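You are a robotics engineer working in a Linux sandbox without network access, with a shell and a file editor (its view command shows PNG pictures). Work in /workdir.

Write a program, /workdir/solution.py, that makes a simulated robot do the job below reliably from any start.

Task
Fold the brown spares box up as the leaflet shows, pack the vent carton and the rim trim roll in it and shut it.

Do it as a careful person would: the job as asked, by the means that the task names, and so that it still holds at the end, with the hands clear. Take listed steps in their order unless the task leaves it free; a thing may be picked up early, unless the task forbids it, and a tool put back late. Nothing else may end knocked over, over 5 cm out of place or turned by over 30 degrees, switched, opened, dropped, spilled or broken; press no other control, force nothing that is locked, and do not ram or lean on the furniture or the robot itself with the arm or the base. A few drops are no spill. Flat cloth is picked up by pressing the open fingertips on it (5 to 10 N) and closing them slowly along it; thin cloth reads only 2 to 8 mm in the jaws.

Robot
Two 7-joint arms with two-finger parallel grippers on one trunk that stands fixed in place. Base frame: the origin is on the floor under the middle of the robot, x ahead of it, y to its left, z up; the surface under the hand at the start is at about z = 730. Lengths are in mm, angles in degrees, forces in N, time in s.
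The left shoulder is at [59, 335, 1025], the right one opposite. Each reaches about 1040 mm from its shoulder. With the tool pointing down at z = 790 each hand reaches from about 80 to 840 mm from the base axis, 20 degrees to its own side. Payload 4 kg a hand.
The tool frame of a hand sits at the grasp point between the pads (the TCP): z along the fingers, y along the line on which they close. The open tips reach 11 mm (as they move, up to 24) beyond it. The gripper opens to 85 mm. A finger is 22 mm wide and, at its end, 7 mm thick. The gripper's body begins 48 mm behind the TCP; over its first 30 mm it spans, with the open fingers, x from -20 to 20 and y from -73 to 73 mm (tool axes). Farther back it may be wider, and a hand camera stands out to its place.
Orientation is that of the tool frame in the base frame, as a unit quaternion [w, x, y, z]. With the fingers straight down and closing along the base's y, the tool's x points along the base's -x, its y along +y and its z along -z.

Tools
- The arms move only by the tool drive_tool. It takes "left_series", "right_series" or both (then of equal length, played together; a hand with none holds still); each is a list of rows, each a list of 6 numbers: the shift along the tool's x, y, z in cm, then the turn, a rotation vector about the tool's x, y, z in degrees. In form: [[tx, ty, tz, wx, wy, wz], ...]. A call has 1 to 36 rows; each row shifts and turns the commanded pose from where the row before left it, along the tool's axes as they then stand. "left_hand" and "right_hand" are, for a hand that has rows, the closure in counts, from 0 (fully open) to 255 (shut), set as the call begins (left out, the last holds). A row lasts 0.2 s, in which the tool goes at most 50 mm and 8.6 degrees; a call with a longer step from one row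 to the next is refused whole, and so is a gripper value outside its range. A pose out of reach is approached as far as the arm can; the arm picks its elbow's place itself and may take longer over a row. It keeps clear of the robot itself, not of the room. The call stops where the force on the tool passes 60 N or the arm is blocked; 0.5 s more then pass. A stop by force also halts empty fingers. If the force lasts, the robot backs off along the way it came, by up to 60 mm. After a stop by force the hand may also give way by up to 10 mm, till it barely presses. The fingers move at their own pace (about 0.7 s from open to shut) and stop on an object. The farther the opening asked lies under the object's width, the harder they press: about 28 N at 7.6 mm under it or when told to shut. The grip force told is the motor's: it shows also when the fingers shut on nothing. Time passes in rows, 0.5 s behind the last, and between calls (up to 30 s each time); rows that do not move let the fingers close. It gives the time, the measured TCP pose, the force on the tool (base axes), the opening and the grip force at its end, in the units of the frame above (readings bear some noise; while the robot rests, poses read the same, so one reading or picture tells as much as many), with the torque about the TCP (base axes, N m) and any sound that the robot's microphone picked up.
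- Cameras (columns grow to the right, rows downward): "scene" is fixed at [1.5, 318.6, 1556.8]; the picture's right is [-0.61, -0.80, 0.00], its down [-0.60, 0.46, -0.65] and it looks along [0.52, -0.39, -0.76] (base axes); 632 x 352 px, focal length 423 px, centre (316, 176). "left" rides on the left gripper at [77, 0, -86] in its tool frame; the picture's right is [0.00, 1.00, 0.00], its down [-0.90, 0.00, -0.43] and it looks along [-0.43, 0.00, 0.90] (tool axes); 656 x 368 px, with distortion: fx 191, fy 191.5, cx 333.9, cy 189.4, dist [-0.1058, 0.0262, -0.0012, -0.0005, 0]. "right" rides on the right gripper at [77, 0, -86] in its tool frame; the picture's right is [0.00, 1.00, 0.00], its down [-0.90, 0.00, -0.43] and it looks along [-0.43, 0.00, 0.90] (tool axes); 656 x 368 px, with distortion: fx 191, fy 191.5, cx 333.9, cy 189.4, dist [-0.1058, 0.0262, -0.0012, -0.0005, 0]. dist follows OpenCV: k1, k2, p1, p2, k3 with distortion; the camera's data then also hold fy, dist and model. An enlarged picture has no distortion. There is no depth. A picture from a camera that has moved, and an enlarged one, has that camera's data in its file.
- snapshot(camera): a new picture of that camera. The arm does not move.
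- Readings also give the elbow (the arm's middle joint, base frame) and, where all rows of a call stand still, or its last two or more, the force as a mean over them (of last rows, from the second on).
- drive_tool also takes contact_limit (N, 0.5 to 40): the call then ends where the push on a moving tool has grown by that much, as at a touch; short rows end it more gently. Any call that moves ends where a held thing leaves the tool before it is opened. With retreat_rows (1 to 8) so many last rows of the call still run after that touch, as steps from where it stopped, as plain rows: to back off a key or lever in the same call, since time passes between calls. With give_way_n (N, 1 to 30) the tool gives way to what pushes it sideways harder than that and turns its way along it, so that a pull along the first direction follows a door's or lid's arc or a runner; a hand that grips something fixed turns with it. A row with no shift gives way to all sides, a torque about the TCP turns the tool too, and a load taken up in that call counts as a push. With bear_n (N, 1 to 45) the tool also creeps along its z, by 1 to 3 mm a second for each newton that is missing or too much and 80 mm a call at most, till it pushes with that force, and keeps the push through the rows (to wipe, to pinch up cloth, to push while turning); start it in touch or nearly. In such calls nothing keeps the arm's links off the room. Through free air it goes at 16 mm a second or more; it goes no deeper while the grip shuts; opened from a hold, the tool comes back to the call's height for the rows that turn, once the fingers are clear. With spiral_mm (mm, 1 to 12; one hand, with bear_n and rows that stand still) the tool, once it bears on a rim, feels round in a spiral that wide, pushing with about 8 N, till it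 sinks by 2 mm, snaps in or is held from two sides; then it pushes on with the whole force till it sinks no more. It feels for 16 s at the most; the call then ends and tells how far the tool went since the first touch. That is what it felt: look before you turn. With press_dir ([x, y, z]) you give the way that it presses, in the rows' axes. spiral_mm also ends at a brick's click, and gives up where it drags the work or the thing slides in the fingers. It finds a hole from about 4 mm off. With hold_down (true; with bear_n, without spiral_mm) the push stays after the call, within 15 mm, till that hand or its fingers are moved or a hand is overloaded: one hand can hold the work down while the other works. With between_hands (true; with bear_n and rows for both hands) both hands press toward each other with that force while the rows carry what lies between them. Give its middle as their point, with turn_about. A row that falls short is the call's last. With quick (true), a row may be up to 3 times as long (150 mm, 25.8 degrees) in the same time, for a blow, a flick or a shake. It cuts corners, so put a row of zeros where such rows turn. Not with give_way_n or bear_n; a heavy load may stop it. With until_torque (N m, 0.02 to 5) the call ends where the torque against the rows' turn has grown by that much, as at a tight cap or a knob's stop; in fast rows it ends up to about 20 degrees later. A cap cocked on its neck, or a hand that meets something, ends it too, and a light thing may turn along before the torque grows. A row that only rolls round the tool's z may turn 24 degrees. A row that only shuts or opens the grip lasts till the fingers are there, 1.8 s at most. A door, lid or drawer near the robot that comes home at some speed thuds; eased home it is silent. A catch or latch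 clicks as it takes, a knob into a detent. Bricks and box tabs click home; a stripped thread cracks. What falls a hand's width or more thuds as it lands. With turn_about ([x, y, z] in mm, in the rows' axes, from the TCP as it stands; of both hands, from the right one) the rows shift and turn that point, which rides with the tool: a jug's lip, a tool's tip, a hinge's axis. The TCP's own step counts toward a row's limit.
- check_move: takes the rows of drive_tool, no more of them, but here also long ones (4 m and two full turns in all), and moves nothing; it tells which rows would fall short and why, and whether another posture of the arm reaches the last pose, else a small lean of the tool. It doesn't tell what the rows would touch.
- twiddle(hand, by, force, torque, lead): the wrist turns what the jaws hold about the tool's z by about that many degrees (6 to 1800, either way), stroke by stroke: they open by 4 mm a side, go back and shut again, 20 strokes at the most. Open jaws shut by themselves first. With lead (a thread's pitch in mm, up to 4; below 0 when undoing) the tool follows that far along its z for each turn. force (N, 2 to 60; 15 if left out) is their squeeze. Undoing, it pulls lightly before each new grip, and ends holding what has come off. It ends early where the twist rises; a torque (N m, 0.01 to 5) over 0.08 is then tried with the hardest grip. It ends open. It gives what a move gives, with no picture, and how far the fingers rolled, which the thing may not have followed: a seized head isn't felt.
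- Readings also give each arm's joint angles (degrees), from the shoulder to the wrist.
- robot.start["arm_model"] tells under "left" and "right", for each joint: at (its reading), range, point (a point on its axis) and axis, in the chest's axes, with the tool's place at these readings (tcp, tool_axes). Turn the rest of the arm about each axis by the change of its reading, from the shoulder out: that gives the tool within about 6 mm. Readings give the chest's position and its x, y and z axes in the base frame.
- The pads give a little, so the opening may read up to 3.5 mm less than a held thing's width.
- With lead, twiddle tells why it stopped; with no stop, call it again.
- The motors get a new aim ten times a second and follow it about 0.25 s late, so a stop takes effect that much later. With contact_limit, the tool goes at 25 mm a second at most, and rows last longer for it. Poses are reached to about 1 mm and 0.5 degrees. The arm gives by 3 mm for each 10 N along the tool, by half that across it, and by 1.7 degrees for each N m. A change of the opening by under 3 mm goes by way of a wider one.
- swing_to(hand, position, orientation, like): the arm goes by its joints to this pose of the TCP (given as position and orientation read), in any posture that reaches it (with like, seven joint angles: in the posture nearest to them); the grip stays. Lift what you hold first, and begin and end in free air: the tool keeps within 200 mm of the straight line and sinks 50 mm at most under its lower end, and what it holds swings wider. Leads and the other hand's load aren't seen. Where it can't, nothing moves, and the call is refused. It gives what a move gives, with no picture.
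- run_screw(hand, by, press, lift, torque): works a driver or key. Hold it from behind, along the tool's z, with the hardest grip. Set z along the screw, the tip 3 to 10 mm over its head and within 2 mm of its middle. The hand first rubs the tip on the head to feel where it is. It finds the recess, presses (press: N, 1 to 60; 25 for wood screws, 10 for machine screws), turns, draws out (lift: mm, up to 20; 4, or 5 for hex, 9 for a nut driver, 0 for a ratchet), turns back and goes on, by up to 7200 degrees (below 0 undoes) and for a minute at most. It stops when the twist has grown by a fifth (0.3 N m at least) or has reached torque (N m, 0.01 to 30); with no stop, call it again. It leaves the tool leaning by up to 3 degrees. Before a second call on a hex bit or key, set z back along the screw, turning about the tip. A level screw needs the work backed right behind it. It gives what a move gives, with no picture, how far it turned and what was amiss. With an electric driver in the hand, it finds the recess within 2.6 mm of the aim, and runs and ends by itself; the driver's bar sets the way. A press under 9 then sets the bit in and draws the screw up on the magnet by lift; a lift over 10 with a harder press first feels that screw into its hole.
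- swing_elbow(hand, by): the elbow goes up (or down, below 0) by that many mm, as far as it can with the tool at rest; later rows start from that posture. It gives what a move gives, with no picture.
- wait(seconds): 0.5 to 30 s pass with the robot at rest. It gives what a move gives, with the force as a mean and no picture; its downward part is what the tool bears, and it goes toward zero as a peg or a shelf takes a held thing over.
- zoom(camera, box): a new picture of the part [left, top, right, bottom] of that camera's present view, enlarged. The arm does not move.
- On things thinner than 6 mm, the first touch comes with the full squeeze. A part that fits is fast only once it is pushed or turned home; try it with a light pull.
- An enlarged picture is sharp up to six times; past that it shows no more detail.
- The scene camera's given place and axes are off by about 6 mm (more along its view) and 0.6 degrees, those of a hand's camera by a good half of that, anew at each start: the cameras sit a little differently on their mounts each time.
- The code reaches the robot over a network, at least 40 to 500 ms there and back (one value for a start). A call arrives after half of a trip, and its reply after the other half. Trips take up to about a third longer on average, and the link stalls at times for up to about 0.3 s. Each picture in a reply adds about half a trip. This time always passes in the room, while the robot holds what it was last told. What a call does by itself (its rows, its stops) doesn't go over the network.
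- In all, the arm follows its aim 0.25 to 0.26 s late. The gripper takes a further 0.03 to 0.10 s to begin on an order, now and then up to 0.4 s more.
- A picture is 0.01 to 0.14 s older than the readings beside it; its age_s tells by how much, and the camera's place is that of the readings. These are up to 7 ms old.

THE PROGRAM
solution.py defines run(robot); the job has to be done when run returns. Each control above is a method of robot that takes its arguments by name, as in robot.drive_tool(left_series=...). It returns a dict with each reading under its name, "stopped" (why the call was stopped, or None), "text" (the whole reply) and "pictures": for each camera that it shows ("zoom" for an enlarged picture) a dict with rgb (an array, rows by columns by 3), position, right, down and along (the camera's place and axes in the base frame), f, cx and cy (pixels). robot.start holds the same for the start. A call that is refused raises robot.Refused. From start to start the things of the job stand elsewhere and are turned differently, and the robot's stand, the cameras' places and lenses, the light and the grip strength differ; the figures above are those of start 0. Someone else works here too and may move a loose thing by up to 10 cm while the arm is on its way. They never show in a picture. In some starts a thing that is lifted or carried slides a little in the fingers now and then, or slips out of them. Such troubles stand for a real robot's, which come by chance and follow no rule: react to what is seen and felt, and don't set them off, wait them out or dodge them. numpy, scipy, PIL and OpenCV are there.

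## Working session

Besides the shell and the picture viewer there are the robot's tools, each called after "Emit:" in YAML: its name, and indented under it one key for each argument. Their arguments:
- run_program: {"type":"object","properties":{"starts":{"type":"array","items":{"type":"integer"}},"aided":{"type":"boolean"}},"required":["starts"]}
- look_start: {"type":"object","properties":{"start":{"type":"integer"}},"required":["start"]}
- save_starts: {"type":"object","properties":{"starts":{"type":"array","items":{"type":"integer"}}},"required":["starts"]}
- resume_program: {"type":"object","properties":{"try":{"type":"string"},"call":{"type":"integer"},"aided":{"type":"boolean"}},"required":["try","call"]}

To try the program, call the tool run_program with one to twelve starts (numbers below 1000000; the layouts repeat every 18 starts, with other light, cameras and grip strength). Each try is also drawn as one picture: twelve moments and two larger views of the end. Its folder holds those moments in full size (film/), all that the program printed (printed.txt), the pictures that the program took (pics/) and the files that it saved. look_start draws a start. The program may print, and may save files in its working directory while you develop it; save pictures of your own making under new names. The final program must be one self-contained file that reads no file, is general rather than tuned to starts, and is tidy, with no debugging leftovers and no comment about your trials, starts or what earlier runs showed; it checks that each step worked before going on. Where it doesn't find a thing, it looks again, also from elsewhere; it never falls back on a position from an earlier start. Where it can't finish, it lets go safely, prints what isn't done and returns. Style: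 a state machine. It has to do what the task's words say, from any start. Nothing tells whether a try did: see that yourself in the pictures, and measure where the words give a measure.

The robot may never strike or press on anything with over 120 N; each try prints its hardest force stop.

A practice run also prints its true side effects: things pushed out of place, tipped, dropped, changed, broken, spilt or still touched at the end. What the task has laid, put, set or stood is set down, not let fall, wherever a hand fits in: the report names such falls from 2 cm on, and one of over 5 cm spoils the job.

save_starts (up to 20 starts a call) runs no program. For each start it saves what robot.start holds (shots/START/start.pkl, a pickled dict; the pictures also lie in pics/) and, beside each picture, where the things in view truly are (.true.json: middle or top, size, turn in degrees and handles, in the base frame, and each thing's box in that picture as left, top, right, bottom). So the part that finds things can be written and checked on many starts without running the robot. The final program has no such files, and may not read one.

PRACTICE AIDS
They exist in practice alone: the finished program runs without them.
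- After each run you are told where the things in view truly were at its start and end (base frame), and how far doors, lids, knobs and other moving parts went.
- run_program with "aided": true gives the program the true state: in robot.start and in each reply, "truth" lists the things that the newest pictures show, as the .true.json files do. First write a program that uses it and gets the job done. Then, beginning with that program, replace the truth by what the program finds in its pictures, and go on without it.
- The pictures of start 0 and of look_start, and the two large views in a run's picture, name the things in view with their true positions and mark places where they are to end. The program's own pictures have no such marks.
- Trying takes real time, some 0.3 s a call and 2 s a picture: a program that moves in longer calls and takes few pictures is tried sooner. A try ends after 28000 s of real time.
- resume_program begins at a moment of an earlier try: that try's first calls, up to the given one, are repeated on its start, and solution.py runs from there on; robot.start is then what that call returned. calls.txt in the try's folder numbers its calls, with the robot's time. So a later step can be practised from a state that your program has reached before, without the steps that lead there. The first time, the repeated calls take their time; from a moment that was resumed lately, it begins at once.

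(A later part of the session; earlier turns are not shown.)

```bash
cd /workdir; cat dev/src/f_job.py
```

```text
# ---------------------------------------------------------------------------------------------
# The job
# ---------------------------------------------------------------------------------------------

PAD = 11.0                  # half the width of a finger
ROLL_X = -20.0              # where the front wall is worked on
PADS = 6.5                  # half the thickness of the two shut fingers at their tips

# The shapes that the front wall rests in: from flat to half rolled, and rolled right over.
HALF_ROLLED = {"front wall": 51.0, "wall top": 55.0, "inner wall": 27.0}
ROLLED = {"front wall": 90.0, "wall top": 86.0, "inner wall": 94.0}
FRONT_SHAPES = [{name: share * angle for name, angle in HALF_ROLLED.items()}
                for share in np.arange(0, 1.45, 0.1)] + [ROLLED]


def lid_point(wall, lid, distance):
    """A point on the lid's outer face, so far from its hinge; both angles count from the table."""
    (c, s), (cl, sl) = cos_sin(wall), cos_sin(lid)
    return vec(0, BACK_HINGE - BACK_LENGTH * c - distance * cl - CARD / 2 * sl,
               CARD / 2 + BACK_LENGTH * s + distance * sl - CARD / 2 * cl)


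def flap_point(gape, fold, distance):
    """A point on the flap's outer face, with the back wall upright and the lid so far from shut."""
    (c, s), (cf, sf) = cos_sin(gape), cos_sin(gape - fold)
    return vec(0, BACK_HINGE + LID_LENGTH * c + distance * cf - CARD / 2 * sf,
               CARD / 2 + BACK_LENGTH + LID_LENGTH * s + distance * sf + CARD / 2 * cf)


class Job(Bench):
    """The state machine. Each step is a state; 'arrange' and 'recover' lead back to the step at hand."""

    TRIES = 4               # for each step
    ARRANGEMENTS = 10       # in all

    def __init__(self, robot):
        super().__init__(robot)
        self.steps = {
            "find the things": lambda: self.survey(self.setbacks["find the things"]),
            "feel the table": self.feel_table,
            "calibrate the cameras": self.calibrate,
            "fold the far side": partial(self.fold_side, "far"),
            "fold the near side": partial(self.fold_side, "near"),
            "fold the back ears": partial(self.fold_ears, "back"),
            "fold the front ears": partial(self.fold_ears, "front"),
            "roll the front wall": self.roll_front_wall,
            "fold the far wing": partial(self.fold_wing, "far"),
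            "fold the near wing": partial(self.fold_wing, "near"),
            "fold the flap": self.fold_flap,
            "raise the back wall": self.raise_back_wall,
            "pack the vent carton": partial(self.pack, self.carton),
            "pack the rim trim roll": partial(self.pack, self.roll),
            "shut the lid": self.shut_lid}
        self.to_do = list(self.steps)
        self.setbacks = Counter()
        self.pinned = None

    def run(self):
        state = self.to_do[0]
        while state != "end":
            try:
                state = self.enter(state)
            except Setback as setback:
                print(f"{state}: {setback}")
                state = self.after(state, setback)
        print("Not done: " + ", ".join(self.to_do) if self.to_do else "The box is packed and shut.")

    def enter(self, state):
        """Does the work of a state and names the next one."""
        if state in ("recover", "give up"):
            self.let_go()
            if state == "give up":
                return "end"
        elif state == "arrange":
            self.let_go()
            self.arrange(FOLDING_REACH if self.loose_items else SHUTTING_REACH)
        else:
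            self.steps[state]()
            self.to_do.remove(state)
        return self.to_do[0] if self.to_do else "end"

    def after(self, state, setback):
        if state == "give up":
            return "end"
        misplaced = isinstance(setback, Misplaced)
        counter, limit = ("arrange", self.ARRANGEMENTS) if misplaced else (self.to_do[0], self.TRIES)
        self.setbacks[counter] += 1
        if self.setbacks[counter] >= limit:
            return "give up"
        return "arrange" if misplaced else "recover"

    # --- holding the box down

    def pin(self, end, x, y, force, against=(0, 0), stance=None):
        """Presses the box on the table with one hand, braced against a push. Returns the other hand."""
        holder, worker = self.hand[end], self.hand[-end]
        spot = vec(x, y, CARD)
        self.rig.drive({holder: holder.path(spot + 70 * Z, stance=stance or PINNING[end]),
                        worker: worker.path((20, y - end * 230, 210), stance=UPRIGHT)})
        holder.sink(spot + 9 * Z)
        holder.move(spot + 3 * Z, spot - holder.bend(vec(*against, force)), step=7)
        self.pinned = holder, holder.tip, worker.aimed_tip
        meant = self.rig.frame.world(spot)
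        self.follow_box(self.views(worker))
        if np.linalg.norm(self.rig.frame.world(spot) - meant) > 8:
            raise Misplaced("the box has moved")
        if holder.force[2] < force / 2:
            raise Setback("the finger does not hold the box")
        self.pinned = holder, holder.tip, worker.aimed_tip
        return worker

    def follow_pin(self):
        """Shifts the box frame by as much as the pinning finger has been pushed along."""
        holder, tip, waiting = self.pinned
        shift = self.rig.frame.axes @ (holder.tip - tip)
        self.box.state["x"] += shift[0]
        self.box.state["y"] += shift[1]
        self.rig.frame = self.box.frame

    def inspect(self, worker, shapes):
        worker.move(self.pinned[2])
        self.follow_box(self.views(worker), shapes)

    def unpin(self):
        holder = self.pinned[0]
        self.rig.drive({holder: holder.lift_off(90)}, step=20)

    # --- folding

    def set_against_edge(self, hand, edge, outward, push):
        """Puts the fingertips on the table and presses them against the edge of a flat panel."""
        hand.move(edge + 7 * outward + 70 * Z)
        hand.sink(edge + 7 * outward + 6 * Z)
        give = hand.compliance()
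        down = give @ (4 * Z) + Z
        hand.move(edge + 7 * outward - down, edge - outward - down, edge - give @ (push * outward + 4 * Z), step=4)
        if hand.force @ outward < push / 2.5:
            raise Setback("the finger slid over the panel's edge")
        return give

    def fold_panel(self, hand, name, hinge, outward, length, angle, press, dwell):
        """Folds a short panel up and over to that angle, and holds it there while the crease sets."""
        def at(angle, radius, up=0.0):
            c, s = cos_sin(angle)
            return hinge + (radius * c + PAD) * outward + (radius * s + up) * Z

        def load(angle, radial, across=3.0):
            c, s = cos_sin(angle)
            return give @ ((radial * c + across * s) * outward + (radial * s - across * c) * Z)

        def reached():
            x, z = (hand.tip - hinge) @ outward - PAD, hand.tip[2] - CARD / 2
            return np.degrees(np.arctan2(z, x))

        rest, radius = self.box.state[name], length - 7
        if rest < 15:
            # The flat panel is lifted by the friction on its edge; then the finger fits under it.
            give = self.set_against_edge(hand, at(0, length), outward, 17)
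            hand.move(*(at(a, length, -0.5) - load(a, 16) for a in (10, 20, 30, 35)))
            hand.move(at(25, length + 12), at(0, length + 10, 1))
            self.follow_pin()
        else:
            start = at(rest, length) * (1, 1, 0) + 12 * outward + max(1.0, rest / 4) * Z
            hand.move(start * (1, 1, 0) + 70 * Z)
            hand.sink(start)
            give = hand.compliance()
        sweep = [(0, at(0, length, 1) - load(0, 4, 0)), (5, at(5, length, -2) - load(5, 7, 0))]
        sweep += [(a, at(a, length, -5) - load(a, 6)) for a in (15, 25, 35, 45)]
        sweep += [(a, at(a, radius) - load(a, 0, 4)) for a in range(60, min(angle, 135) + 1, 15)]
        hand.move(*(point for a, point in sweep if a >= rest - 15), step=12)
        hand.move(at(angle, radius, 2) - give @ (press * Z + 2 * outward), step=5)
        for _ in range(3):
            if reached() > angle - 1.5:
                break
            hand.move(hand.aimed_tip + 1.2 * (at(angle, radius) - at(reached(), radius)), step=5)
        if dwell:
            self.rig.wait(dwell)
        hand.move(*(at(a, radius, 6) for a in np.arange(angle - 5, 89, -15)),
                  at(70, length + 5, 8), at(0, length - 10, 75))
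        self.box.state[name] = 0.55 * angle
        self.loose_hinges.add(name)
        self.inspect(hand, angles_of(name, 0, 115, 5))
        return self.box.state[name]

    def fold_to(self, hand, name, hinge, outward, length, least, folds):
        """Folds the panel, harder each time, until it stays at the least angle."""
        if self.setbacks[self.to_do[0]]:
            self.inspect(hand, angles_of(name, 0, 115, 5))
        for fold in folds:
            if self.box.state[name] >= least or self.fold_panel(hand, name, hinge, outward, length, *fold) >= least:
                return self.unpin()
        raise Setback(f"the {name} does not stay up")

    def fold_side(self, where):
        sign = SIDES[where]
        self.check_place()
        hand = self.pin(FRONT, -62 * sign, 20, 38, against=(-8 * sign, 0))
        self.fold_to(hand, f"{where} side", vec(sign * SIDE_HINGE, -15, 0), sign * X, SIDE_LENGTH, 77,
                     [(142, 10, 18), (148, 14, 20), (155, 16, 20)])

    def fold_ears(self, which):
        end = FRONT if which == "front" else REAR
        self.check_place()
        hand = self.pin(-end, 0, -42 * end, 28)
        for where, sign in SIDES.items():
            def at(angle, height=14.0):
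                c, s = cos_sin(angle)
                off = CARD / 2 + max(PAD * abs(c) + PADS * abs(s), 7.5 * abs(c) + 12.7 * abs(s))
                return vec(sign * (SIDE_HINGE - 36 * s + off * c), end * (EAR_HINGE + 36 * c + off * s), height)

            name = f"{where} {which} ear"
            for _ in range(2):
                hand.move(at(-55, 90))
                hand.sink(at(-55), limit=8)
                hand.move(*(at(a) for a in (*range(-40, 156, 15), 170, 170)))
                hand.move(*(at(a) for a in range(155, 59, -15)), at(60, 90))
                self.box.state[name] = 88.0
                self.inspect(hand, angles_of(name, -30, 90, 15))
                if self.box.state[name] > 50:
                    break
            else:
                raise Setback(f"the {name} does not stay in")
        self.unpin()

    def roll_front_wall(self):
        """Raises the front wall, rolls its inner wall over the ears and locks its tabs in the floor."""
        self.check_place()
        hand = self.pin(REAR, ROLL_X, -45, 30, against=(0, -3), stance=LOCKING)
        if self.setbacks[self.to_do[0]]:
            self.inspect(hand, FRONT_SHAPES)
        if self.box.state["front wall"] < 80:
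            if self.box.state["front wall"] < 15:
                self.crease_wall_top(hand)
            self.raise_front_wall(hand)
            self.pinch_front_wall(hand)
        self.lock_front_wall(hand)

    @staticmethod
    def at_front_edge(angle, radius, up=0.0, hinge=FRONT_HINGE):
        c, s = cos_sin(angle)
        return vec(ROLL_X, hinge + radius * c + PADS, radius * s + up)

    @staticmethod
    def front_load(angle, radial, across):
        c, s = cos_sin(angle)
        return vec(0, radial * c + across * s, radial * s - across * c)

    def crease_wall_top(self, hand):
        """Lifts the flat inner wall by the friction on its edge, so that it stays off the table."""
        at = partial(self.at_front_edge, hinge=129)
        give = self.set_against_edge(hand, self.at_front_edge(0, FRONT_LENGTH), Y, 14)
        hand.move(*(at(a, 47, -0.5) - give @ self.front_load(a, 15, 2) for a in range(10, 51, 10)))
        hand.move(at(35, 62), at(0, 62, 1))
        self.follow_pin()

    def raise_front_wall(self, hand):
        """Swings the wall up and brings its inner wall over until that is level."""
        at = self.at_front_edge
        if hand.tip[2] > 20:
            hand.move(at(0, FRONT_LENGTH + 12, 70))
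            hand.sink(at(0, FRONT_LENGTH + 12, 3))
        give = hand.compliance()
        hand.move(at(0, FRONT_LENGTH + 1, 1), step=6)
        self.box.state.update(HALF_ROLLED)
        hand.move(*(at(a, FRONT_LENGTH - 0.2 * a, -min(a / 3, 5))
                    - give @ self.front_load(a, max(7 - a / 10, 1), 1.5) for a in np.arange(6, 91, 3.5)))
        hand.move(*(vec(ROLL_X, 83.5 - 31 * c, 48 + 31 * s) for c, s in map(cos_sin, range(75, 14, -5))))
        if hand.force[2] < 1.2:
            raise Setback("the front wall slipped from under the finger")

    def pinch_front_wall(self, hand):
        """With one finger on the inner wall, opens the hand over the wall, goes down and shuts it."""
        hand.move(*(hand.aimed_tip + shift * Y for shift in (11, 22, 22)), grip=45)
        hand.move((ROLL_X, 69, 40), (ROLL_X, 67.5, 20), (ROLL_X, 67.5, 1), step=4)
        for opening, height in ((36, 2), (28, 3), (20, 4), (12, 4.5), (SHUT, 5)):
            hand.slide((ROLL_X, 84 - max(opening, 11) / 2, height), opening)
        if hand.opening > 12:
            # The tabs have jammed on the floor; a lift frees them.
            hand.slide((ROLL_X, 77, hand.tip[2] + 9), SHUT)
            hand.slide((ROLL_X, 78.5, hand.tip[2]), SHUT)
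        if not 7 < hand.opening < 13:
            raise Setback("the inner wall did not come down")

    def lock_front_wall(self, hand):
        """While one hand keeps the wall pinched, the other presses on its top until the tabs click home."""
        presser = self.hand[REAR]
        top = vec(72, 75.3, WALL_HEIGHT + 2)
        self.rig.drive({presser: presser.lift_off(85) + presser.path(top + 35 * Z)}, step=20)
        if hand.holding:
            top[1] = hand.tip[1] - 3.5
        presser.sink(top + 9 * Z)
        presser.move(top - presser.bend(38 * Z), step=4)
        if hand.holding:
            hand.grip(5)
            hand.grip(34)
        self.rig.drive({presser: presser.lift_off(100), hand: hand.lift_off(100)}, step=20)
        self.box.state.update(ROLLED, **{f"{where} side": 89.0 for where in SIDES})
        self.loose_hinges -= {f"{where} side" for where in SIDES}
        self.go_home()
        self.follow_box(self.views(), FRONT_SHAPES)
        if self.box.state["front wall"] < 80 or "click" not in self.rig.sounds:
            raise Setback("the front wall is not locked")

    def fold_wing(self, where):
        sign = SIDES[where]
        self.check_place()
        hand = self.pin(FRONT, -62 * sign, -205, 38, against=(-8 * sign, 0))
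        self.fold_to(hand, f"{where} wing", vec(sign * WING_HINGE, -235, 0), sign * X, WING_LENGTH, 91,
                     [(168, 5, 3), (170, 5, 5), (174, 6, 10)])

    def fold_flap(self):
        """The flap is only creased: its spring against the front wall is what keeps the lid shut."""
        self.check_place()
        hand = self.pin(FRONT, 0, -160, 38, against=(0, 8))
        hand.move(hand.aimed_tip, stance=LENGTHWISE)
        self.fold_to(hand, "flap", vec(0, FLAP_HINGE, 0), -Y, FLAP_LENGTH, 40, [(98, 0, 0), (102, 0, 0)])

    def raise_back_wall(self):
        """Takes the lid by its flap and swings it up until the back wall has stood upright."""
        def pose(angle):
            stance = Stance(180, 0.4 * angle, 90)
            (c, s), (cl, sl) = cos_sin(angle), cos_sin(stance.lean)
            tip = lid_point(min(90, 0.9 * angle), angle, LID_LENGTH + 0.5)
            return hand.pose(tip + 14.5 * vec(0, sl, cl) + CARD / 2 * vec(0, s, c), stance)

        self.check_place()
        hand = self.pin(FRONT, 0, -20, 25)
        hand.move((0, -290, 80), grip=50)
        hand.sink((0, -288, 14))
        hand.move(*[(0, -279, 16)] * 3, grip=SHUT)
        if not 1.5 < hand.opening < 8:
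            raise Setback("the flap is not between the fingers")
        self.rig.drive({hand: [pose(angle) for angle in range(5, 101, 5)]})
        self.rig.wait(5)
        self.rig.drive({hand: [pose(angle) for angle in range(90, 49, -10)]})
        hand.grip(40)
        hand.move(hand.aimed_tip + 50 * vec(0, *cos_sin(70)))
        hand.move((20, -290, 240), stance=UPRIGHT)
        self.box.state["back wall"] = 42.0
        self.loose_hinges |= {"back wall", "lid"}
        self.follow_box(self.views(hand), angles_of("back wall", 0, 90, 3))
        self.unpin()
        if self.box.state["back wall"] < 25:
            raise Setback("the back wall does not stay up")

    # --- packing and shutting

    def pack(self, item):
        self.look_round()
        frame = self.box.frame
        spot = frame.world((-34 if item is self.carton else 46, -2, CARD))
        route, clearance = [spot], WALL_HEIGHT + 14
        if frame.local(item.frame.origin)[1] < BACK_HINGE:
            route = [frame.world((152, y, 0)) for y in (-300, -60)] + route
            clearance = max(clearance, self.box.edges()[0][:, 2].max() - self.height - 92)
        self.pick_up(item, clearance)
        self.put_down(item, route, clearance, frame.yaw)
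        self.loose_items.remove(item)

    def shut_lid(self):
        """With the box held by its front wall, brings the lid over, tucks its flap in and presses it home."""
        holder, hand = self.hand[FRONT], self.hand[REAR]
        self.look_round()
        if any(self.hand[end].strain(self.box.frame.world(tip), stance, self.box.frame).any()
               for end, tip, stance in SHUTTING_REACH):
            raise Misplaced("the box is out of reach")
        top = vec(-18, 74, 59)
        self.rig.drive({holder: holder.path(top + (0, 40, 110), top + 40 * Z, stance=ANCHORING),
                        hand: hand.path((10, -290, 240), stance=LENGTHWISE)})
        holder.sink(top + 8 * Z)
        holder.move(top + 3 * Z, top - holder.bend(30 * Z), step=7)
        hand.move((10, -290, 120))
        hand.move(*(lid_point(0.9 * a, a, 154.7) + (10, -PAD, -18) for a in range(45, 86, 10)),
                  *(lid_point(min(90, 0.9 * a), a, 135) + (10, -PAD, 0) for a in range(95, 136, 10)), step=15)
        hand.move(*(lid_point(90, a, 135) + (10, -PAD, 0) for a in (145, 149)), stance=TUCKING, step=8)
        beyond = vec(18, PAD, 1)
        corner = flap_point(31, 50, 0)
        hand.move(corner + (18, -PAD, 2), corner + beyond + Z, flap_point(31, 50, 20) + beyond, step=10)
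        give = hand.compliance()
        hand.move(*(flap_point(gape, fold, 22) + beyond - lag * Y - give @ vec(0, pull, 1.5)
                    for gape, fold, pull, lag in ((30, 60, 1.5, 6), (29, 75, 3.5, 6), (28, 88, 5, 6), (26, 98, 6, 6),
                                                  (22, 100, 6.5, 5), (17, 100, 6.5, 4), (13, 99, 6.5, 4),
                                                  (10, 97, 6.5, 3))), step=3)
        hand.move(hand.tip + (0, 4, 1), hand.tip + (0, 6, 45), step=8)
        holder.move(holder.tip + 4 * Z, holder.tip + (0, 60, 20), step=10)
        hand.move((0, 45, 95))
        hand.move((0, 45, 45), step=4)
        hand.move((0, 45, 120), step=10)
        self.rig.drive({holder: holder.path(holder.aimed_tip + (0, 40, 120)), hand: hand.path(HOME[REAR])})
        self.go_home()
        self.box.state.update({"back wall": 88.0, "lid": 92.0, "flap": 87.0})
        self.follow_box(self.views())


def run(robot):
    Job(robot).run()
```

View /workdir/runs/046_start4/film.png

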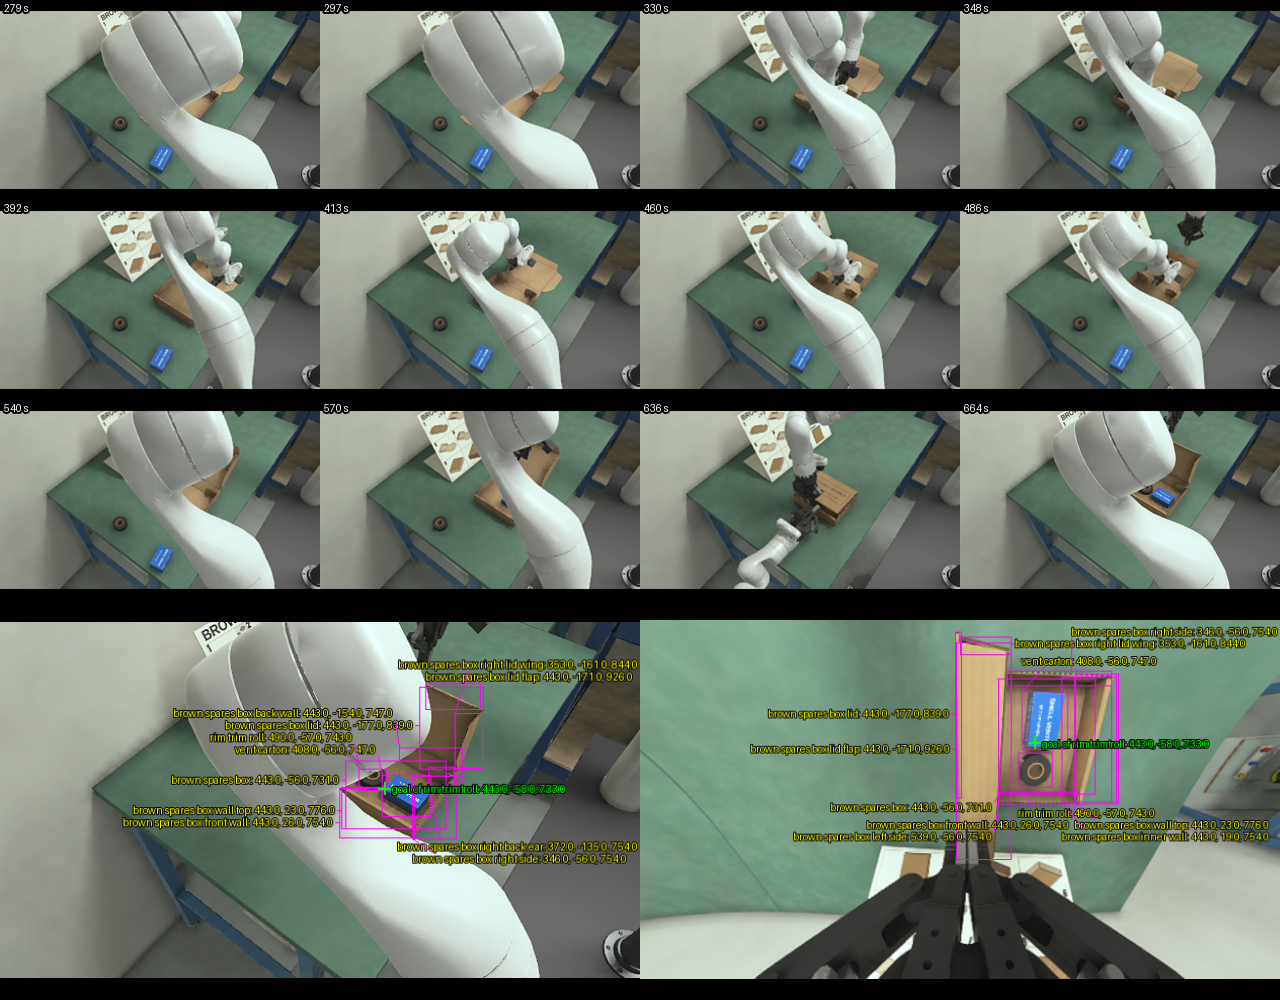

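```bash
cd /workdir; cat dev/src/d_motion.py; grep -n "^def " dev/ops.py
```

```text
# ---------------------------------------------------------------------------------------------
# Hands
# ---------------------------------------------------------------------------------------------

# How a hand is held: the heading of its camera seen from above, and how far and toward which
# heading its wrist leans.
Stance = namedtuple("Stance", "camera lean toward", defaults=(0, 0))
UPRIGHT = Stance(180)
TIP = 24.0                  # from the TCP to the ends of the shut fingers
WRIST = 334.0               # from there back to the wrist
REACH = (275.0, 712.0)      # how near to and how far from its shoulder a wrist goes with ease
SHUT, OPEN = 0.0, 85.3


def tool_axes(pose):
    """A pose is the fingertips' place, the camera's heading and the wrist's lean along x and y."""
    lean = Rotation.from_rotvec(np.radians([-pose[5], pose[4], 0.0])).as_matrix()
    return lean @ turn(Z, pose[3]) * vec(1, -1, -1)


def tool_point(pose):
    return pose[:3] - TIP * tool_axes(pose)[:, 2]


class Hand:
    """One arm. Its fingertips are steered in the frame that the rig works in."""

    POSTURE = (-17, 27, -60, 67, 23, 99, 143)       # elbow up and out
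    JOINT_STIFFNESS = vec(1000, 1000, 1000, 1000, 480, 480, 480) * 1e3     # N mm per radian
    TOOL_GIVE = np.diag([0.14, 0.14, 0.31])         # mm per N

    def __init__(self, rig, side, start):
        self.rig = rig
        self.side = side
        self.outward = 1 if side == "left" else -1
        chest = np.array(start["chest axes"], float).T
        origin = np.array(start["chest position"], float)
        model = start["arm_model"][side]
        self.joint_zero = np.array(model["at"], float)
        self.joint_points = np.array(model["point"], float) @ chest.T + origin
        self.joint_axes = np.array(model["axis"], float) @ chest.T
        self.joint_axes /= np.linalg.norm(self.joint_axes, axis=1)[:, None]
        self.shoulder = self.joint_points[1]
        self.aim = self.measured()
        self.stance = UPRIGHT

    def reading(self, name):
        return np.array(self.rig.reply[f"{self.side}_{name}"], float)

    def wrap_camera(self, heading):
        """The same heading, within the range that the wrist turns through."""
        return wrap(heading, 135.0 if self.side == "left" else -135.0)

    def measured(self):
        axes = Rotation.from_quat(np.roll(self.reading("orientation"), -1)).as_matrix()
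        up = -axes[:, 2]
        lean = np.degrees(np.arccos(np.clip(up[2], -1, 1))) * up[:2] / max(np.hypot(*up[:2]), 1e-9)
        camera = tool_axes(np.r_[0, 0, 0, 0, lean]).T @ axes[:, 0]
        heading = self.wrap_camera(np.degrees(np.arctan2(-camera[1], camera[0])))
        return np.r_[self.reading("position") + TIP * axes[:, 2], heading, lean]

    @property
    def tip(self):
        return self.rig.frame.local(self.measured()[:3])

    @property
    def aimed_tip(self):
        return self.rig.frame.local(self.aim[:3])

    @property
    def force(self):
        return self.reading("force") @ self.rig.frame.axes

    @property
    def opening(self):
        return float(self.reading("gripper_width"))

    @property
    def holding(self):
        return self.opening > 1.5 and self.reading("grasp_force") > 5

    def strain(self, tips, stance, frame):
        """How far the wrist would be out of easy reach with the fingertips at these places (base frame)."""
        lean = stance.lean * np.array(cos_sin(frame.heading(stance.toward)))
        arm = tips - WRIST * tool_axes(np.r_[0, 0, 0, 0, lean])[:, 2] - self.shoulder
        length = np.linalg.norm(arm, axis=-1, keepdims=True)
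        level = np.maximum(np.sum(arm[..., :2] ** 2, axis=-1, keepdims=True), 1.0)
        return arm[..., :2] * length * (length - np.clip(length, *REACH)) / level

    def pose(self, tip, stance, frame=None):
        """The pose for that place and stance; the hand leans a little more where its reach asks for it."""
        frame = frame or self.rig.frame
        tip = frame.world(tip)
        relief = np.clip(-self.strain(tip, stance, frame) / WRIST, -0.3, 0.3)
        lean = stance.lean * np.array(cos_sin(frame.heading(stance.toward))) + np.degrees(relief)
        return np.r_[tip + 9 * np.linalg.norm(relief) * Z, self.wrap_camera(frame.heading(stance.camera)), lean]

    def compliance(self):
        """The matrix that tells how far a force on the fingertips bends the arm as it now stands."""
        rotation, shift, points, axes = np.eye(3), np.zeros(3), [], []
        for point, axis, angle in zip(self.joint_points, self.joint_axes,
                                      self.reading("joint angles") - self.joint_zero):
            points.append(rotation @ point + shift)
            axes.append(rotation @ axis)
            step = turn(axis, angle)
            shift = shift + rotation @ (point - step @ point)
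            rotation = rotation @ step
        pose = self.measured()
        at_tip = np.cross(axes, pose[:3] - np.array(points))
        at_tool = np.cross(axes, tool_point(pose) - np.array(points))
        tool = tool_axes(pose)
        give = at_tool.T @ (at_tip / self.JOINT_STIFFNESS[:, None]) + tool @ self.TOOL_GIVE @ tool.T
        return self.rig.frame.axes.T @ give @ self.rig.frame.axes

    def bend(self, force):
        """How far to aim beyond a contact to meet that force; no farther than the arm takes without stopping."""
        bend = self.compliance() @ force
        return bend * min(1.0, 33 / np.linalg.norm(bend))

    def path(self, *tips, stance=None):
        self.stance = stance or self.stance
        return [self.pose(tip, self.stance) for tip in tips]

    def move(self, *tips, stance=None, grip=None, **options):
        grips = {} if grip is None else {self: grip}
        return self.rig.drive({self: self.path(*tips, stance=stance)}, grips, **options)

    def sink(self, *tips, limit=6.0):
        """Goes where nothing should be in the way, gently enough to stop if something is.
        The arm follows short rows more exactly than long ones."""
        if self.move(*tips, touch=limit, step=5):
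            raise Setback(f"the {self.side} hand met something")

    def slide(self, tip, opening, step=4):
        """Moves along what is between the fingers. The robot takes that for a slip and stops, so it goes on."""
        for _ in range(3):
            with suppress(Slipped):
                self.move(tip, tip, grip=opening, step=step)
                return

    def lift_off(self, height):
        """The path that takes the load off the fingertips without dragging them, and then rises."""
        tip = self.measured()[:3]
        return [np.r_[tip + rise * Z, self.aim[3:]] for rise in (3, max(3, height - self.tip[2]))]

    def grip(self, opening):
        self.rig.drive({self: [self.aim] * 2}, {self: opening})

    def swing(self, pose, posture=None):
        """Goes by the joints. This also sets the hand's aim anew, which stops and loads leave a little off."""
        like = self.reading("joint angles") if posture is None else posture
        orientation = np.roll(Rotation.from_matrix(tool_axes(pose)).as_quat(), 1)
        reply = self.rig.call("swing_to", hand=self.side, position=tool_point(pose).tolist(),
                              orientation=orientation.tolist(), like=[float(angle) for angle in like])
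        if reply["stopped"]:
            raise Setback(reply["stopped"])
        self.aim = pose


class Rig:
    """The robot with its two hands and its latest readings."""

    def __init__(self, robot):
        self.robot = robot
        self.reply = robot.start
        self.sounds = ""
        self.frame = Frame(0, 0, TABLE_HEIGHT)
        self.left = Hand(self, "left", robot.start)
        self.right = Hand(self, "right", robot.start)
        self.hands = (self.left, self.right)

    def call(self, control, **arguments):
        try:
            reply = getattr(self.robot, control)(**arguments)
        except self.robot.Refused as refusal:
            raise Setback(f"{control} was refused: {refusal}") from refusal
        if "left_position" in reply:
            self.reply = reply
            self.sounds += str(reply.get("heard") or "")
            for hand in self.hands if reply["stopped"] else ():
                hand.aim = hand.measured()
        return reply

    def wait(self, seconds):
        self.call("wait", seconds=float(seconds))

    @staticmethod
    def subdivide(start, waypoints, step):
        poses = []
        for goal in waypoints:
            shift = np.linalg.norm(goal[:3] - start[:3])
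            angle = np.hypot(goal[3] - start[3], np.linalg.norm(goal[4:] - start[4:]))
            count = max(1, int(np.ceil(max(shift / step, angle / 7.0) - 1e-6)))
            poses += list(np.linspace(start, goal, count + 1)[1:])
            start = goal
        return poses

    @staticmethod
    def rows(poses):
        rows = []
        for start, goal in zip(poses, poses[1:]):
            axes = tool_axes(start)
            shift = (tool_point(goal) - tool_point(start)) @ axes / 10
            twist = Rotation.from_matrix(axes.T @ tool_axes(goal)).as_rotvec()
            rows.append(np.r_[shift, np.degrees(twist)].tolist())
        return rows

    def drive(self, paths, grips=None, step=40, touch=None):
        """Takes the hands along their paths. With touch, it tells whether so hard a touch ended the move."""
        paths = {hand: self.subdivide(hand.aim, path, step) for hand, path in paths.items()}
        length = max(map(len, paths.values()))
        for first in range(0, length, 36):
            arguments = {"contact_limit": touch} if touch else {}
            for hand, path in paths.items():
                poses = [path[min(i, len(path) - 1)] for i in range(first, min(first + 36, length))]
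                arguments[f"{hand.side}_series"] = self.rows([hand.aim] + poses)
                if grips and hand in grips:
                    arguments[f"{hand.side}_hand"] = round(np.interp(grips[hand], (SHUT, 42, OPEN), (255, 128, 0)))
                hand.aim = poses[-1]
            stopped = self.call("drive_tool", **arguments)["stopped"]
            if stopped and "left the tool" in stopped:
                raise Slipped(stopped)
            if stopped and touch:
                return True
            if stopped:
                raise Setback(stopped)
            for hand in paths:
                if np.linalg.norm(hand.measured()[:3] - hand.aim[:3]) > 12 + np.linalg.norm(hand.force):
                    hand.aim = hand.measured()
                    raise Setback(f"the {hand.side} hand fell short of its aim")
        return False


1:def give(b,h,p,R,F):
7:def hold(b,h,xy,cam,toward,Fz=38,push=(0,0),lean=28):
11:def unhold(b,up=70):
14:def follow(b):
16:def fold(b,h,hinge,out,L,R,top,half=11,Fpress=16,tag='',dwell=0):
39:def ear(b,h,sx,sy,R,z=14,tag=''):
46:def ears(b,h,sy,R,top=170):
52:def cnt(w): return int(np.clip(np.interp(w,[0,42,85.3],[255,128,0]),0,255))
53:def front_up(b,h,R,half=6.5):
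69:def begin(robot):
74:def hold_top(b,h='left',x=0,Fz=20):
78:def chain(be,th,r):
81:def lid_lift(b,h='right'):
91:def lid_pinch(b,h='right',top=70,tilt=.6):
99:def handcloud():
111:def gap(a,b):
115:def anchor(b,h='left',x=-30,Fz=25):
119:def lid_pinch(b,h='right',top=105,tilt=.3):
134:def flap_pt(al,phi,r):
138:def back_up(b,h='right',top=100,tilt=.4,dwell=5):
148:def sweep(b,h='right',x=30,end=155):
155:def sweep(b,h='right',x=30,end=155):
162:def tuck(b,h='right',x=30,rf=22):
172:def press(b,h='right',x=30):
177:def anchor(b,h='left',x=-18,Fz=30):
181:def tuck(b,h='right',x=30,rf=22):
```

```bash
cd /workdir; cat dev/src/e_bench.py; cat dev/src/a_head.py
```

```text
# ---------------------------------------------------------------------------------------------
# Keeping track of the things and moving them about
# ---------------------------------------------------------------------------------------------

# The front hand works at the front wall's end of the box, the rear hand at the lid's end.
FRONT, REAR = 1, -1
HOME = {FRONT: vec(20, 130, 230), REAR: vec(20, -170, 230)}
PINNING = {FRONT: Stance(180, 30, 90), REAR: Stance(180, 30, 270)}
LOCKING = Stance(0, 25, 285)
LENGTHWISE = Stance(270)
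TUCKING = Stance(270, 10, 0)
ANCHORING = Stance(270, 84, 90)

# The places that are hardest to reach, and the room that the fingers need round the blank.
FOLDING_REACH = [(end, (sign * x, y, z), stance) for sign in (1, -1) for end, x, y, z, stance in (
    (REAR, 160, -22, 0, UPRIGHT), (REAR, 138, -92, 14, UPRIGHT), (FRONT, 138, 92, 14, UPRIGHT),
    (REAR, 146, -235, 0, UPRIGHT), (FRONT, 62, -205, 3, PINNING[FRONT]), (FRONT, 0, 50, 60, UPRIGHT))]
SHUTTING_REACH = [(REAR, (18, 90, 110), TUCKING), (REAR, (10, -290, 120), LENGTHWISE),
                  (FRONT, (-18, 74, 59), ANCHORING)]
FINGER_ROOM = np.array([(x, y, 0) for x, y in (
    (152, -22), (-152, -22), (140, -235), (-140, -235), (0, 190), (0, -335), (140, 120), (-140, 120))], float)
HAND_ROOM = np.array([(185, y, 0) for y in (-260, -180, -100, -20, 60, 120)], float)

# Points on an open hand: toward its camera, along its jaws and above its fingertips.
HAND_SHAPE = np.array([(along, sign * across, up) for sign in (1, -1) for along, across, up in (
    (11, 50, 13), (-11, 50, 13), (0, 60, 40), (20, 73, 72), (-20, 73, 72), (60, 16, 107), (99, 16, 107),
    (-55, 20, 114), (80, 47, 160))], float)


class Bench:
    """What is known of the table and the things on it, and the ways to shift them."""

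    def __init__(self, robot):
        self.rig = Rig(robot)
        self.mounts = {hand: np.zeros(7) for hand in self.rig.hands}
        self.box = Thing("brown", blank_slabs(), 8.0)
        self.carton = Thing("blue", carton_slabs(*CARTON_SIZE), 4.0)
        self.roll = Thing("black", roll_slabs(), 5.0)
        self.loose_items = [self.carton, self.roll]
        self.loose_hinges = set()
        self.height = TABLE_HEIGHT
        self.table = None
        self.place = None       # where the box is to lie
        self.hand = {}

    # --- looking

    def views(self, *hands):
        return [View(self.rig.call("snapshot", camera=hand.side)["pictures"][hand.side], self.mounts[hand])
                for hand in hands or self.rig.hands]

    def survey(self, attempt):
        """Finds the table, the box and the items from high up, each attempt from another place."""
        rig = self.rig
        x, y = ((470, 200), (400, 260), (520, 150))[attempt % 3]
        rig.frame = Frame(0, 0, self.height)
        rig.drive({hand: [np.r_[hand.aim[:2], max(hand.aim[2], self.height + 350), hand.aim[3:]],
                          np.r_[420, hand.outward * np.clip(hand.outward * hand.aim[1], 120, 400),
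                                self.height + 370, hand.aim[3:]]] for hand in rig.hands},
                  dict.fromkeys(rig.hands, SHUT))
        for hand in rig.hands:
            hand.swing(hand.pose((x, y * hand.outward, 390), UPRIGHT), Hand.POSTURE)
        views = self.views()
        self.table = TableMap(views, self.height)
        self.box.state.update(x=450.0, y=-100.0, yaw=0.0, handed=1)
        if not locate(self.box, views, PLACE, 360, 18, np.arange(0, 360, 10), self.on_table, self.mounts.values()):
            raise Setback("the box is not to be seen")
        if abs(self.box.state["yaw"]) > 90:
            self.box.state.update(yaw=wrap(self.box.state["yaw"] + 180), handed=-1)
        for item in self.loose_items:
            item.state.update(x=450.0, y=100.0)
            if not self.locate_item(item, views, 450):
                raise Setback(f"the {item.slabs[0].name} is not to be seen")
        self.table.mark_obstacles([self.box] + self.loose_items)
        self.hand = dict(zip((FRONT, REAR), rig.hands[::self.box.state["handed"]]))
        self.place = self.choose_place(FOLDING_REACH)
        rig.frame = self.box.frame

    def on_table(self, points):
        return self.table.from_edge(points) > 0

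    def locate_item(self, item, views, span):
        if item is self.roll:
            return locate(item, views, dict(x=30.0, y=30.0), span, 8, [0], self.on_table)
        return locate(item, views, PLACE, span, 8, np.arange(0, 180, 15), self.on_table)

    def follow_box(self, views, shapes=None):
        """Brings the box's place up to date, and reads which of the given shapes it has."""
        spreads = dict(PLACE, **dict.fromkeys(self.loose_hinges, 6.0))
        if not locate(self.box, views, spreads, 144, 12, np.arange(-30, 31, 6)):
            raise Setback("the box is not to be seen")
        if shapes:
            read_hinges(self.box, views, shapes)
            fit(self.box, views, dict(spreads, **dict.fromkeys(shapes[0], 6.0)))
        self.rig.frame = self.box.frame

    def go_home(self, frame=None):
        rig = self.rig
        paths = {hand: [hand.pose(HOME[end], UPRIGHT, frame or self.place)] for end, hand in self.hand.items()}
        if any(np.abs(path[0] - hand.aim).max() > 2 or hand.opening > 2 for hand, path in paths.items()):
            rig.drive(paths, dict.fromkeys(rig.hands, SHUT))
        for hand in rig.hands:
            hand.stance = UPRIGHT
            hand.swing(hand.aim)

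    def look_round(self):
        self.go_home()
        views = self.views()
        self.follow_box(views)
        for item in self.loose_items:
            self.locate_item(item, views, 128)

    def check_place(self):
        """Looks whether the box lies at its place with nothing in the way."""
        self.look_round()
        if self.off_place() > 18 or any(self.in_the_way(item, [self.box.frame], 12) for item in self.loose_items):
            raise Misplaced("the things are not where the work needs them")

    def off_place(self):
        ends = [(0, 150, 0), (0, -250, 0)]
        return np.linalg.norm(self.box.frame.world(ends) - self.place.world(ends), axis=1).max()

    def feel_table(self):
        """Measures the table's height by a touch on the box's floor."""
        self.go_home()
        hand = self.hand[FRONT if self.box.state["y"] * self.box.state["handed"] > 0 else REAR]
        other = self.hand[REAR] if hand is self.hand[FRONT] else self.hand[FRONT]
        self.follow_box(self.views())
        aside = self.rig.frame.world((0, 0, 230)) + 260 * other.outward * Y
        self.rig.drive({hand: hand.path((0, 0, 40), stance=UPRIGHT), other: other.path(self.rig.frame.local(aside))})
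        if not hand.move((0, 0, -30), touch=4):
            raise Setback("the table was not felt")
        hand.move(hand.aimed_tip - 3 * Z)
        lowest = hand.measured()[2] - 9 * np.radians(np.linalg.norm(hand.aim[4:]))
        hand.move((0, 0, 80))
        spot = self.box.frame.origin
        self.follow_box(self.views(other))
        if np.abs(self.box.frame.local(spot)[:2]).max() > 60:
            raise Setback("the box was not under the finger")
        self.height = self.place.origin[2] = lowest - CARD
        for thing in [self.box] + self.loose_items:
            thing.state["z"] = self.height

    def calibrate(self):
        """Finds how the hand cameras sit on their mounts, from views of the blank with the wrists turned."""
        views, places = [], []
        for twist, shift in ((0, (0, 0, 0)), (90, (-40, -60, -50)), (180, (-80, -20, -30))):
            self.rig.drive({hand: [hand.pose(HOME[end] + shift, Stance(180 + end * twist), self.place)]
                            for end, hand in self.hand.items()})
            views += self.views()
            self.follow_box(views[-2:])
            places.append(self.box.frame.origin)
        self.go_home()
        if np.ptp(places, axis=0).max() > 25:
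            raise Setback("the box moved between the views")
        agreement = [fit(self.box, views, PLACE, self.mounts.values()) for _ in range(2)][-1]
        if agreement < 0.85:
            for mount in self.mounts.values():
                mount[:] = 0
            raise Setback("the views of the box do not agree")

    # --- planning

    def choose_place(self, reaches):
        """The place for the box that the hands reach best, with room round it and few items to move."""
        handed, origin = self.box.state["handed"], self.box.frame.origin
        square = Frame(0, 0, 0, 0, handed)
        places = np.array([(x, y, self.height) for x in range(340, 640, 10) for y in range(-320, 321, 10)], float)

        def strain(reaches):
            return np.max([np.linalg.norm(self.hand[end].strain(places + square.world(tip), stance, square), axis=1)
                           for end, tip, stance in reaches], axis=0)

        support = self.table.from_edge(places[:, None] + square.world(FINGER_ROOM)).min(axis=1)
        room = self.table.from_obstacles(places[:, None] + square.world(np.r_[HAND_ROOM, FINGER_ROOM])).min(axis=1)
        costs = ((strain(reaches) / 25) ** 2 + 0.7 * (strain(SHUTTING_REACH) > 0)
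                 + (np.maximum(12 - support, 0) / 8) ** 2 + (np.maximum(30 - room, 0) / 20) ** 2 + 50 * (room < 3)
                 + np.linalg.norm(places - origin, axis=1) / 500)
        outline = square.world(self.box.frame.local(self.box.edges()[0]))[:, :2]
        taken = cKDTree(np.r_[outline, square.world(FINGER_ROOM)[:, :2]])
        for item in self.loose_items:
            gaps, _ = taken.query(item.edges()[0][::4, :2] - places[:, None, :2], distance_upper_bound=60)
            costs += (gaps.min(axis=1) < 25) + np.maximum(45 - gaps.min(axis=1), 0) / 150
        return Frame(*places[costs.argmin()], 0.0, handed)

    def box_way(self):
        """The frames through which the box goes from where it lies to its place."""
        here = self.box.frame
        count = 2 + int(self.off_place() / 8)
        return [Frame(*origin, yaw, here.handed) for origin, yaw in
                zip(np.linspace(here.origin, self.place.origin, count), np.linspace(here.yaw, 0, count))]

    def ground_taken(self, frames):
        points = self.box.frame.local(self.box.edges()[0])
        return cKDTree(np.vstack([frame.world(points) for frame in frames] + [frames[-1].world(FINGER_ROOM)])[:, :2])

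    def in_the_way(self, item, frames, margin):
        return self.ground_taken(frames).query(item.edges()[0][:, :2])[0].min() < margin

    def hand_room(self, tips, heading, item):
        """The room round the open, upright hand at these places, when it is there for that item."""
        points = np.asarray(tips)[..., None, :] + HAND_SHAPE @ turn(Z, heading).T
        others = np.vstack([thing.edges()[0] for thing in [self.box] + self.loose_items if thing is not item])
        others = np.vstack([others[others[:, 2] > self.height + 8], 1e4 * Z])
        return np.minimum(cKDTree(others).query(points)[0],
                          self.table.from_obstacles(points) + 0.15 * HAND_SHAPE[:, 2]).min(axis=-1)

    def parking_place(self, item, frames):
        hand = self.rig.left
        places = np.array([(x, y, self.height) for x in range(240, 800, 10) for y in range(-100, 600, 10)], float)
        half = np.ptp(item.corners[0], axis=0)[:2] / 2
        rim = places[:, None, :2] + half * np.array([(x, y) for x in (-1, 0, 1) for y in (-1, 0, 1)])
        gaps = self.ground_taken(frames).query(rim, distance_upper_bound=60)[0].min(axis=1)
        usable = (gaps > 20) & (self.table.from_edge(rim).min(axis=1) > 15)
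        usable &= (self.hand_room(places, 180, item) > 18) & (self.table.from_obstacles(places) > 60)
        usable &= (places - self.place.origin) @ Y > 0
        for other in self.loose_items:
            usable &= (other is item) | (np.linalg.norm(places - other.frame.origin, axis=1) > 95)
        if not usable.any():
            raise Setback(f"there is no room to put the {item.slabs[0].name} aside")
        costs = (np.linalg.norm(places - item.frame.origin, axis=1) + 4 * np.maximum(45 - gaps, 0)
                 + 3 * np.maximum(60 - self.table.from_edge(rim).min(axis=1), 0)
                 + 5 * np.linalg.norm(hand.strain(places, UPRIGHT, Frame(0, 0, 0)), axis=1))
        return places[usable][costs[usable].argmin()]

    # --- moving things

    def arrange(self, reaches):
        """Puts aside what is in the way and brings the box to the best place for the work."""
        self.look_round()
        self.place = self.choose_place(reaches)
        for item in self.loose_items:
            if self.in_the_way(item, self.box_way(), 8) or self.in_the_way(item, [self.place], 20):
                spot = self.parking_place(item, self.box_way())
                self.pick_up(item, 34)
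                self.put_down(item, [spot], 34)
                self.look_round()
        for attempt in range(4):
            if self.off_place() < 8 + 3 * attempt:
                return
            if any(self.in_the_way(item, self.box_way()[1:], 3) for item in self.loose_items):
                raise Misplaced("an item is in the box's way")
            (self.pull_box if self.box.state["inner wall"] > 80 else self.drag_box)()
            self.look_round()
        raise Setback("the box does not follow the fingers")

    def drag_box(self):
        """Slides the box with one finger pressed on its floor and one on its lid."""
        rig = self.rig
        spots = {self.hand[FRONT]: vec(0, 0, CARD), self.hand[REAR]: vec(0, -245, CARD)}
        rig.drive({hand: hand.path(spot + 90 * Z, stance=UPRIGHT) for hand, spot in spots.items()})
        if rig.drive({hand: hand.path(spot + 9 * Z) for hand, spot in spots.items()}, step=5, touch=6):
            raise Setback("a finger met something above the box")
        rig.drive({hand: hand.path(spot - hand.bend(10 * Z)) for hand, spot in spots.items()}, step=4)
        for _ in range(4):
            self.follow_box(self.views())
            if any(np.linalg.norm(hand.tip - spot) > 60 for hand, spot in spots.items()):
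                raise Misplaced("a finger is not on the box")
            if self.off_place() < 6:
                break
            way, paths = self.box_way(), {}
            pulls = {hand: hand.tip - way[-1].local(way[0].world(hand.tip)) for hand in spots}
            longest = max(5.0, *map(np.linalg.norm, pulls.values()))
            for hand, pull in pulls.items():
                # A finger that the box turns about presses lightly, or it would act as a brake.
                press = 5 + 12 * np.linalg.norm(pull) / longest
                pull /= max(np.linalg.norm(pull), 5.0)
                tip = hand.tip + 3 * pull + hand.bend(press * (0.4 * pull - Z))
                paths[hand] = [hand.pose(tip, UPRIGHT, frame) for frame in way]
            rig.drive(paths)
            self.box.state.update(x=self.place.origin[0], y=self.place.origin[1], yaw=0.0)
        rig.drive({hand: hand.lift_off(80) for hand in rig.hands})

    def pull_box(self):
        """Slides the box by its finished front wall."""
        hand, way = self.hand[FRONT], self.box_way()
        hold = vec(0, 78.3, 33)
        hand.move(hold + 40 * Z, stance=UPRIGHT, grip=40)
        self.follow_box(self.views())
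        hand.move(hold + 30 * Z)
        hand.sink(hold)
        hand.grip(SHUT)
        if not 6 < hand.opening < 14:
            raise Setback("the front wall is not between the fingers")
        rear = self.hand[REAR]
        self.rig.drive({hand: [hand.pose(hold, UPRIGHT, frame) for frame in way],
                        rear: [rear.pose(HOME[REAR], UPRIGHT, frame) for frame in way]})
        self.box.state.update(x=self.place.origin[0], y=self.place.origin[1], yaw=0.0)
        self.rig.frame = self.box.frame
        hand.grip(30)
        hand.move(hold + 60 * Z)

    def pick_up(self, item, clearance):
        """Takes the item in the left hand and lifts it so high above the table."""
        rig, hand = self.rig, self.rig.left
        rig.frame = Frame(0, 0, self.height)
        rig.right.move((self.place.origin[0], min(self.place.origin[1] - 280, -300), 260), stance=UPRIGHT)
        for height in (max(hand.tip[2], 220), 60, 60):
            before = item.frame.origin
            headings = np.arange(180, 450, 30) if item is self.roll else (item.state["yaw"] - 165) % 180 + vec(165, 345)
            heading = max(headings[headings < 455], key=lambda heading: (
                min(self.hand_room(before, heading, item), 25) - (heading - 180) / 40))
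            spot = rig.frame.local(before)
            hand.move(spot * (1, 1, 0) + height * Z, stance=Stance(heading), grip=OPEN)
            if not self.locate_item(item, self.views(hand), 128):
                raise Setback(f"the {item.slabs[0].name} is not to be seen")
            if np.linalg.norm(item.frame.origin - before) > 30:
                raise Misplaced(f"the {item.slabs[0].name} has moved")
            if height == 60 and np.linalg.norm(item.frame.origin - before) < 5:
                break
        spot = rig.frame.local(item.frame.origin) + 2 * Z
        hand.move(spot + 35 * Z)
        hand.sink(spot)
        width = np.ptp(item.corners[0][:, 1])
        hand.grip(width - 12)
        if not hand.holding or abs(hand.opening - width) > 7:
            raise Setback(f"the {item.slabs[0].name} is not between the fingers")
        hand.move(spot * (1, 1, 0) + (clearance + 2) * Z, step=15)

    def put_down(self, item, route, clearance, yaw=0.0):
        """Carries the item along the route (base frame) and sets it down on what lies at its end."""
        rig, hand = self.rig, self.rig.left
        width = np.ptp(item.corners[0][:, 1])
        spot = rig.frame.local(route[-1]) + 2 * Z
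        hand.move(*(rig.frame.local(point) * (1, 1, 0) + (clearance + 2) * Z for point in route),
                  stance=Stance(180 + yaw), step=20)
        if not hand.holding or abs(hand.opening - width) > 12:
            raise Setback(f"the {item.slabs[0].name} slipped from the fingers")
        hand.move(spot - 4 * Z, touch=4)
        if hand.tip[2] > spot[2] + 16:
            raise Setback(f"the {item.slabs[0].name} met something on its way down")
        hand.grip(width + 14)
        item.state.update(x=route[-1][0], y=route[-1][1], z=route[-1][2], yaw=yaw)
        hand.move(spot + 70 * Z, step=20)
        hand.move(spot * (1, 1, 0) + 230 * Z)

    def let_go(self):
        """Sets down what is held, and lifts both hands clear."""
        rig = self.rig
        rig.frame = Frame(0, 0, self.height)
        for hand in rig.hands:
            if hand.holding:
                if hand.opening > 15:
                    rig.drive({hand: [np.r_[hand.aim[:2], self.height - 2, hand.aim[3:]]]}, touch=4)
                hand.grip(min(hand.opening + 25, OPEN))
        middle = (rig.left.tip[1] + rig.right.tip[1]) / 2
        for hand in sorted(rig.hands, key=lambda hand: -hand.tip[2]):
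            path = hand.lift_off(200)
            apart = max(0.0, 150 - hand.outward * (hand.tip[1] - middle))
            rig.drive({hand: path + [path[-1] + np.r_[apart * hand.outward * Y, 0, 0, 0]]}, step=25)


"""Folds the brown spares box, packs the vent carton and the rim trim roll in it and shuts it.

The job is a state machine (class Job). Lengths are in mm, angles in degrees, forces in N.

Work is described in the box frame: its origin is on the table under the middle of the box's
floor, x points away from the robot, y toward the box's front wall and z up. Where the lid lies
to the robot's left the frame is mirrored and the hands swap their parts.
"""
from collections import Counter, namedtuple
from contextlib import suppress
from functools import partial

import cv2
import numpy as np
from scipy import ndimage
from scipy.spatial import cKDTree
from scipy.spatial.transform import Rotation

X, Y, Z = np.eye(3)
TABLE_HEIGHT = 730.0        # roughly; it is measured by touch


class Setback(Exception):
    """A step did not go as it should. The state machine looks again and repeats it."""


class Misplaced(Setback):
    """The box or an item does not lie where the work needs it."""


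class Slipped(Setback):
    """What was between the fingers has left them."""


def vec(*values):
    return np.array(values, float)


def cos_sin(angle):
    return np.cos(np.radians(angle)), np.sin(np.radians(angle))


def turn(axis, angle):
    """The matrix of a turn about a unit axis."""
    c, s = cos_sin(angle)
    x, y, z = axis
    return c * np.eye(3) + s * np.array([[0, -z, y], [z, 0, -x], [-y, x, 0]]) + (1 - c) * np.outer(axis, axis)


def wrap(angle, low=-180.0):
    return (angle - low) % 360.0 + low


class Frame:
    """A place on the table. With handed = -1 its y axis is mirrored."""

    def __init__(self, x, y, z, yaw=0.0, handed=1):
        self.origin = vec(x, y, z)
        self.yaw = yaw
        self.handed = handed
        self.axes = turn(Z, yaw) * vec(1, handed, 1)

    def world(self, points):
        return self.origin + np.asarray(points, float) @ self.axes.T

    def local(self, points):
        return (np.asarray(points, float) - self.origin) @ self.axes

    def heading(self, angle):
        return self.yaw + self.handed * angle
```

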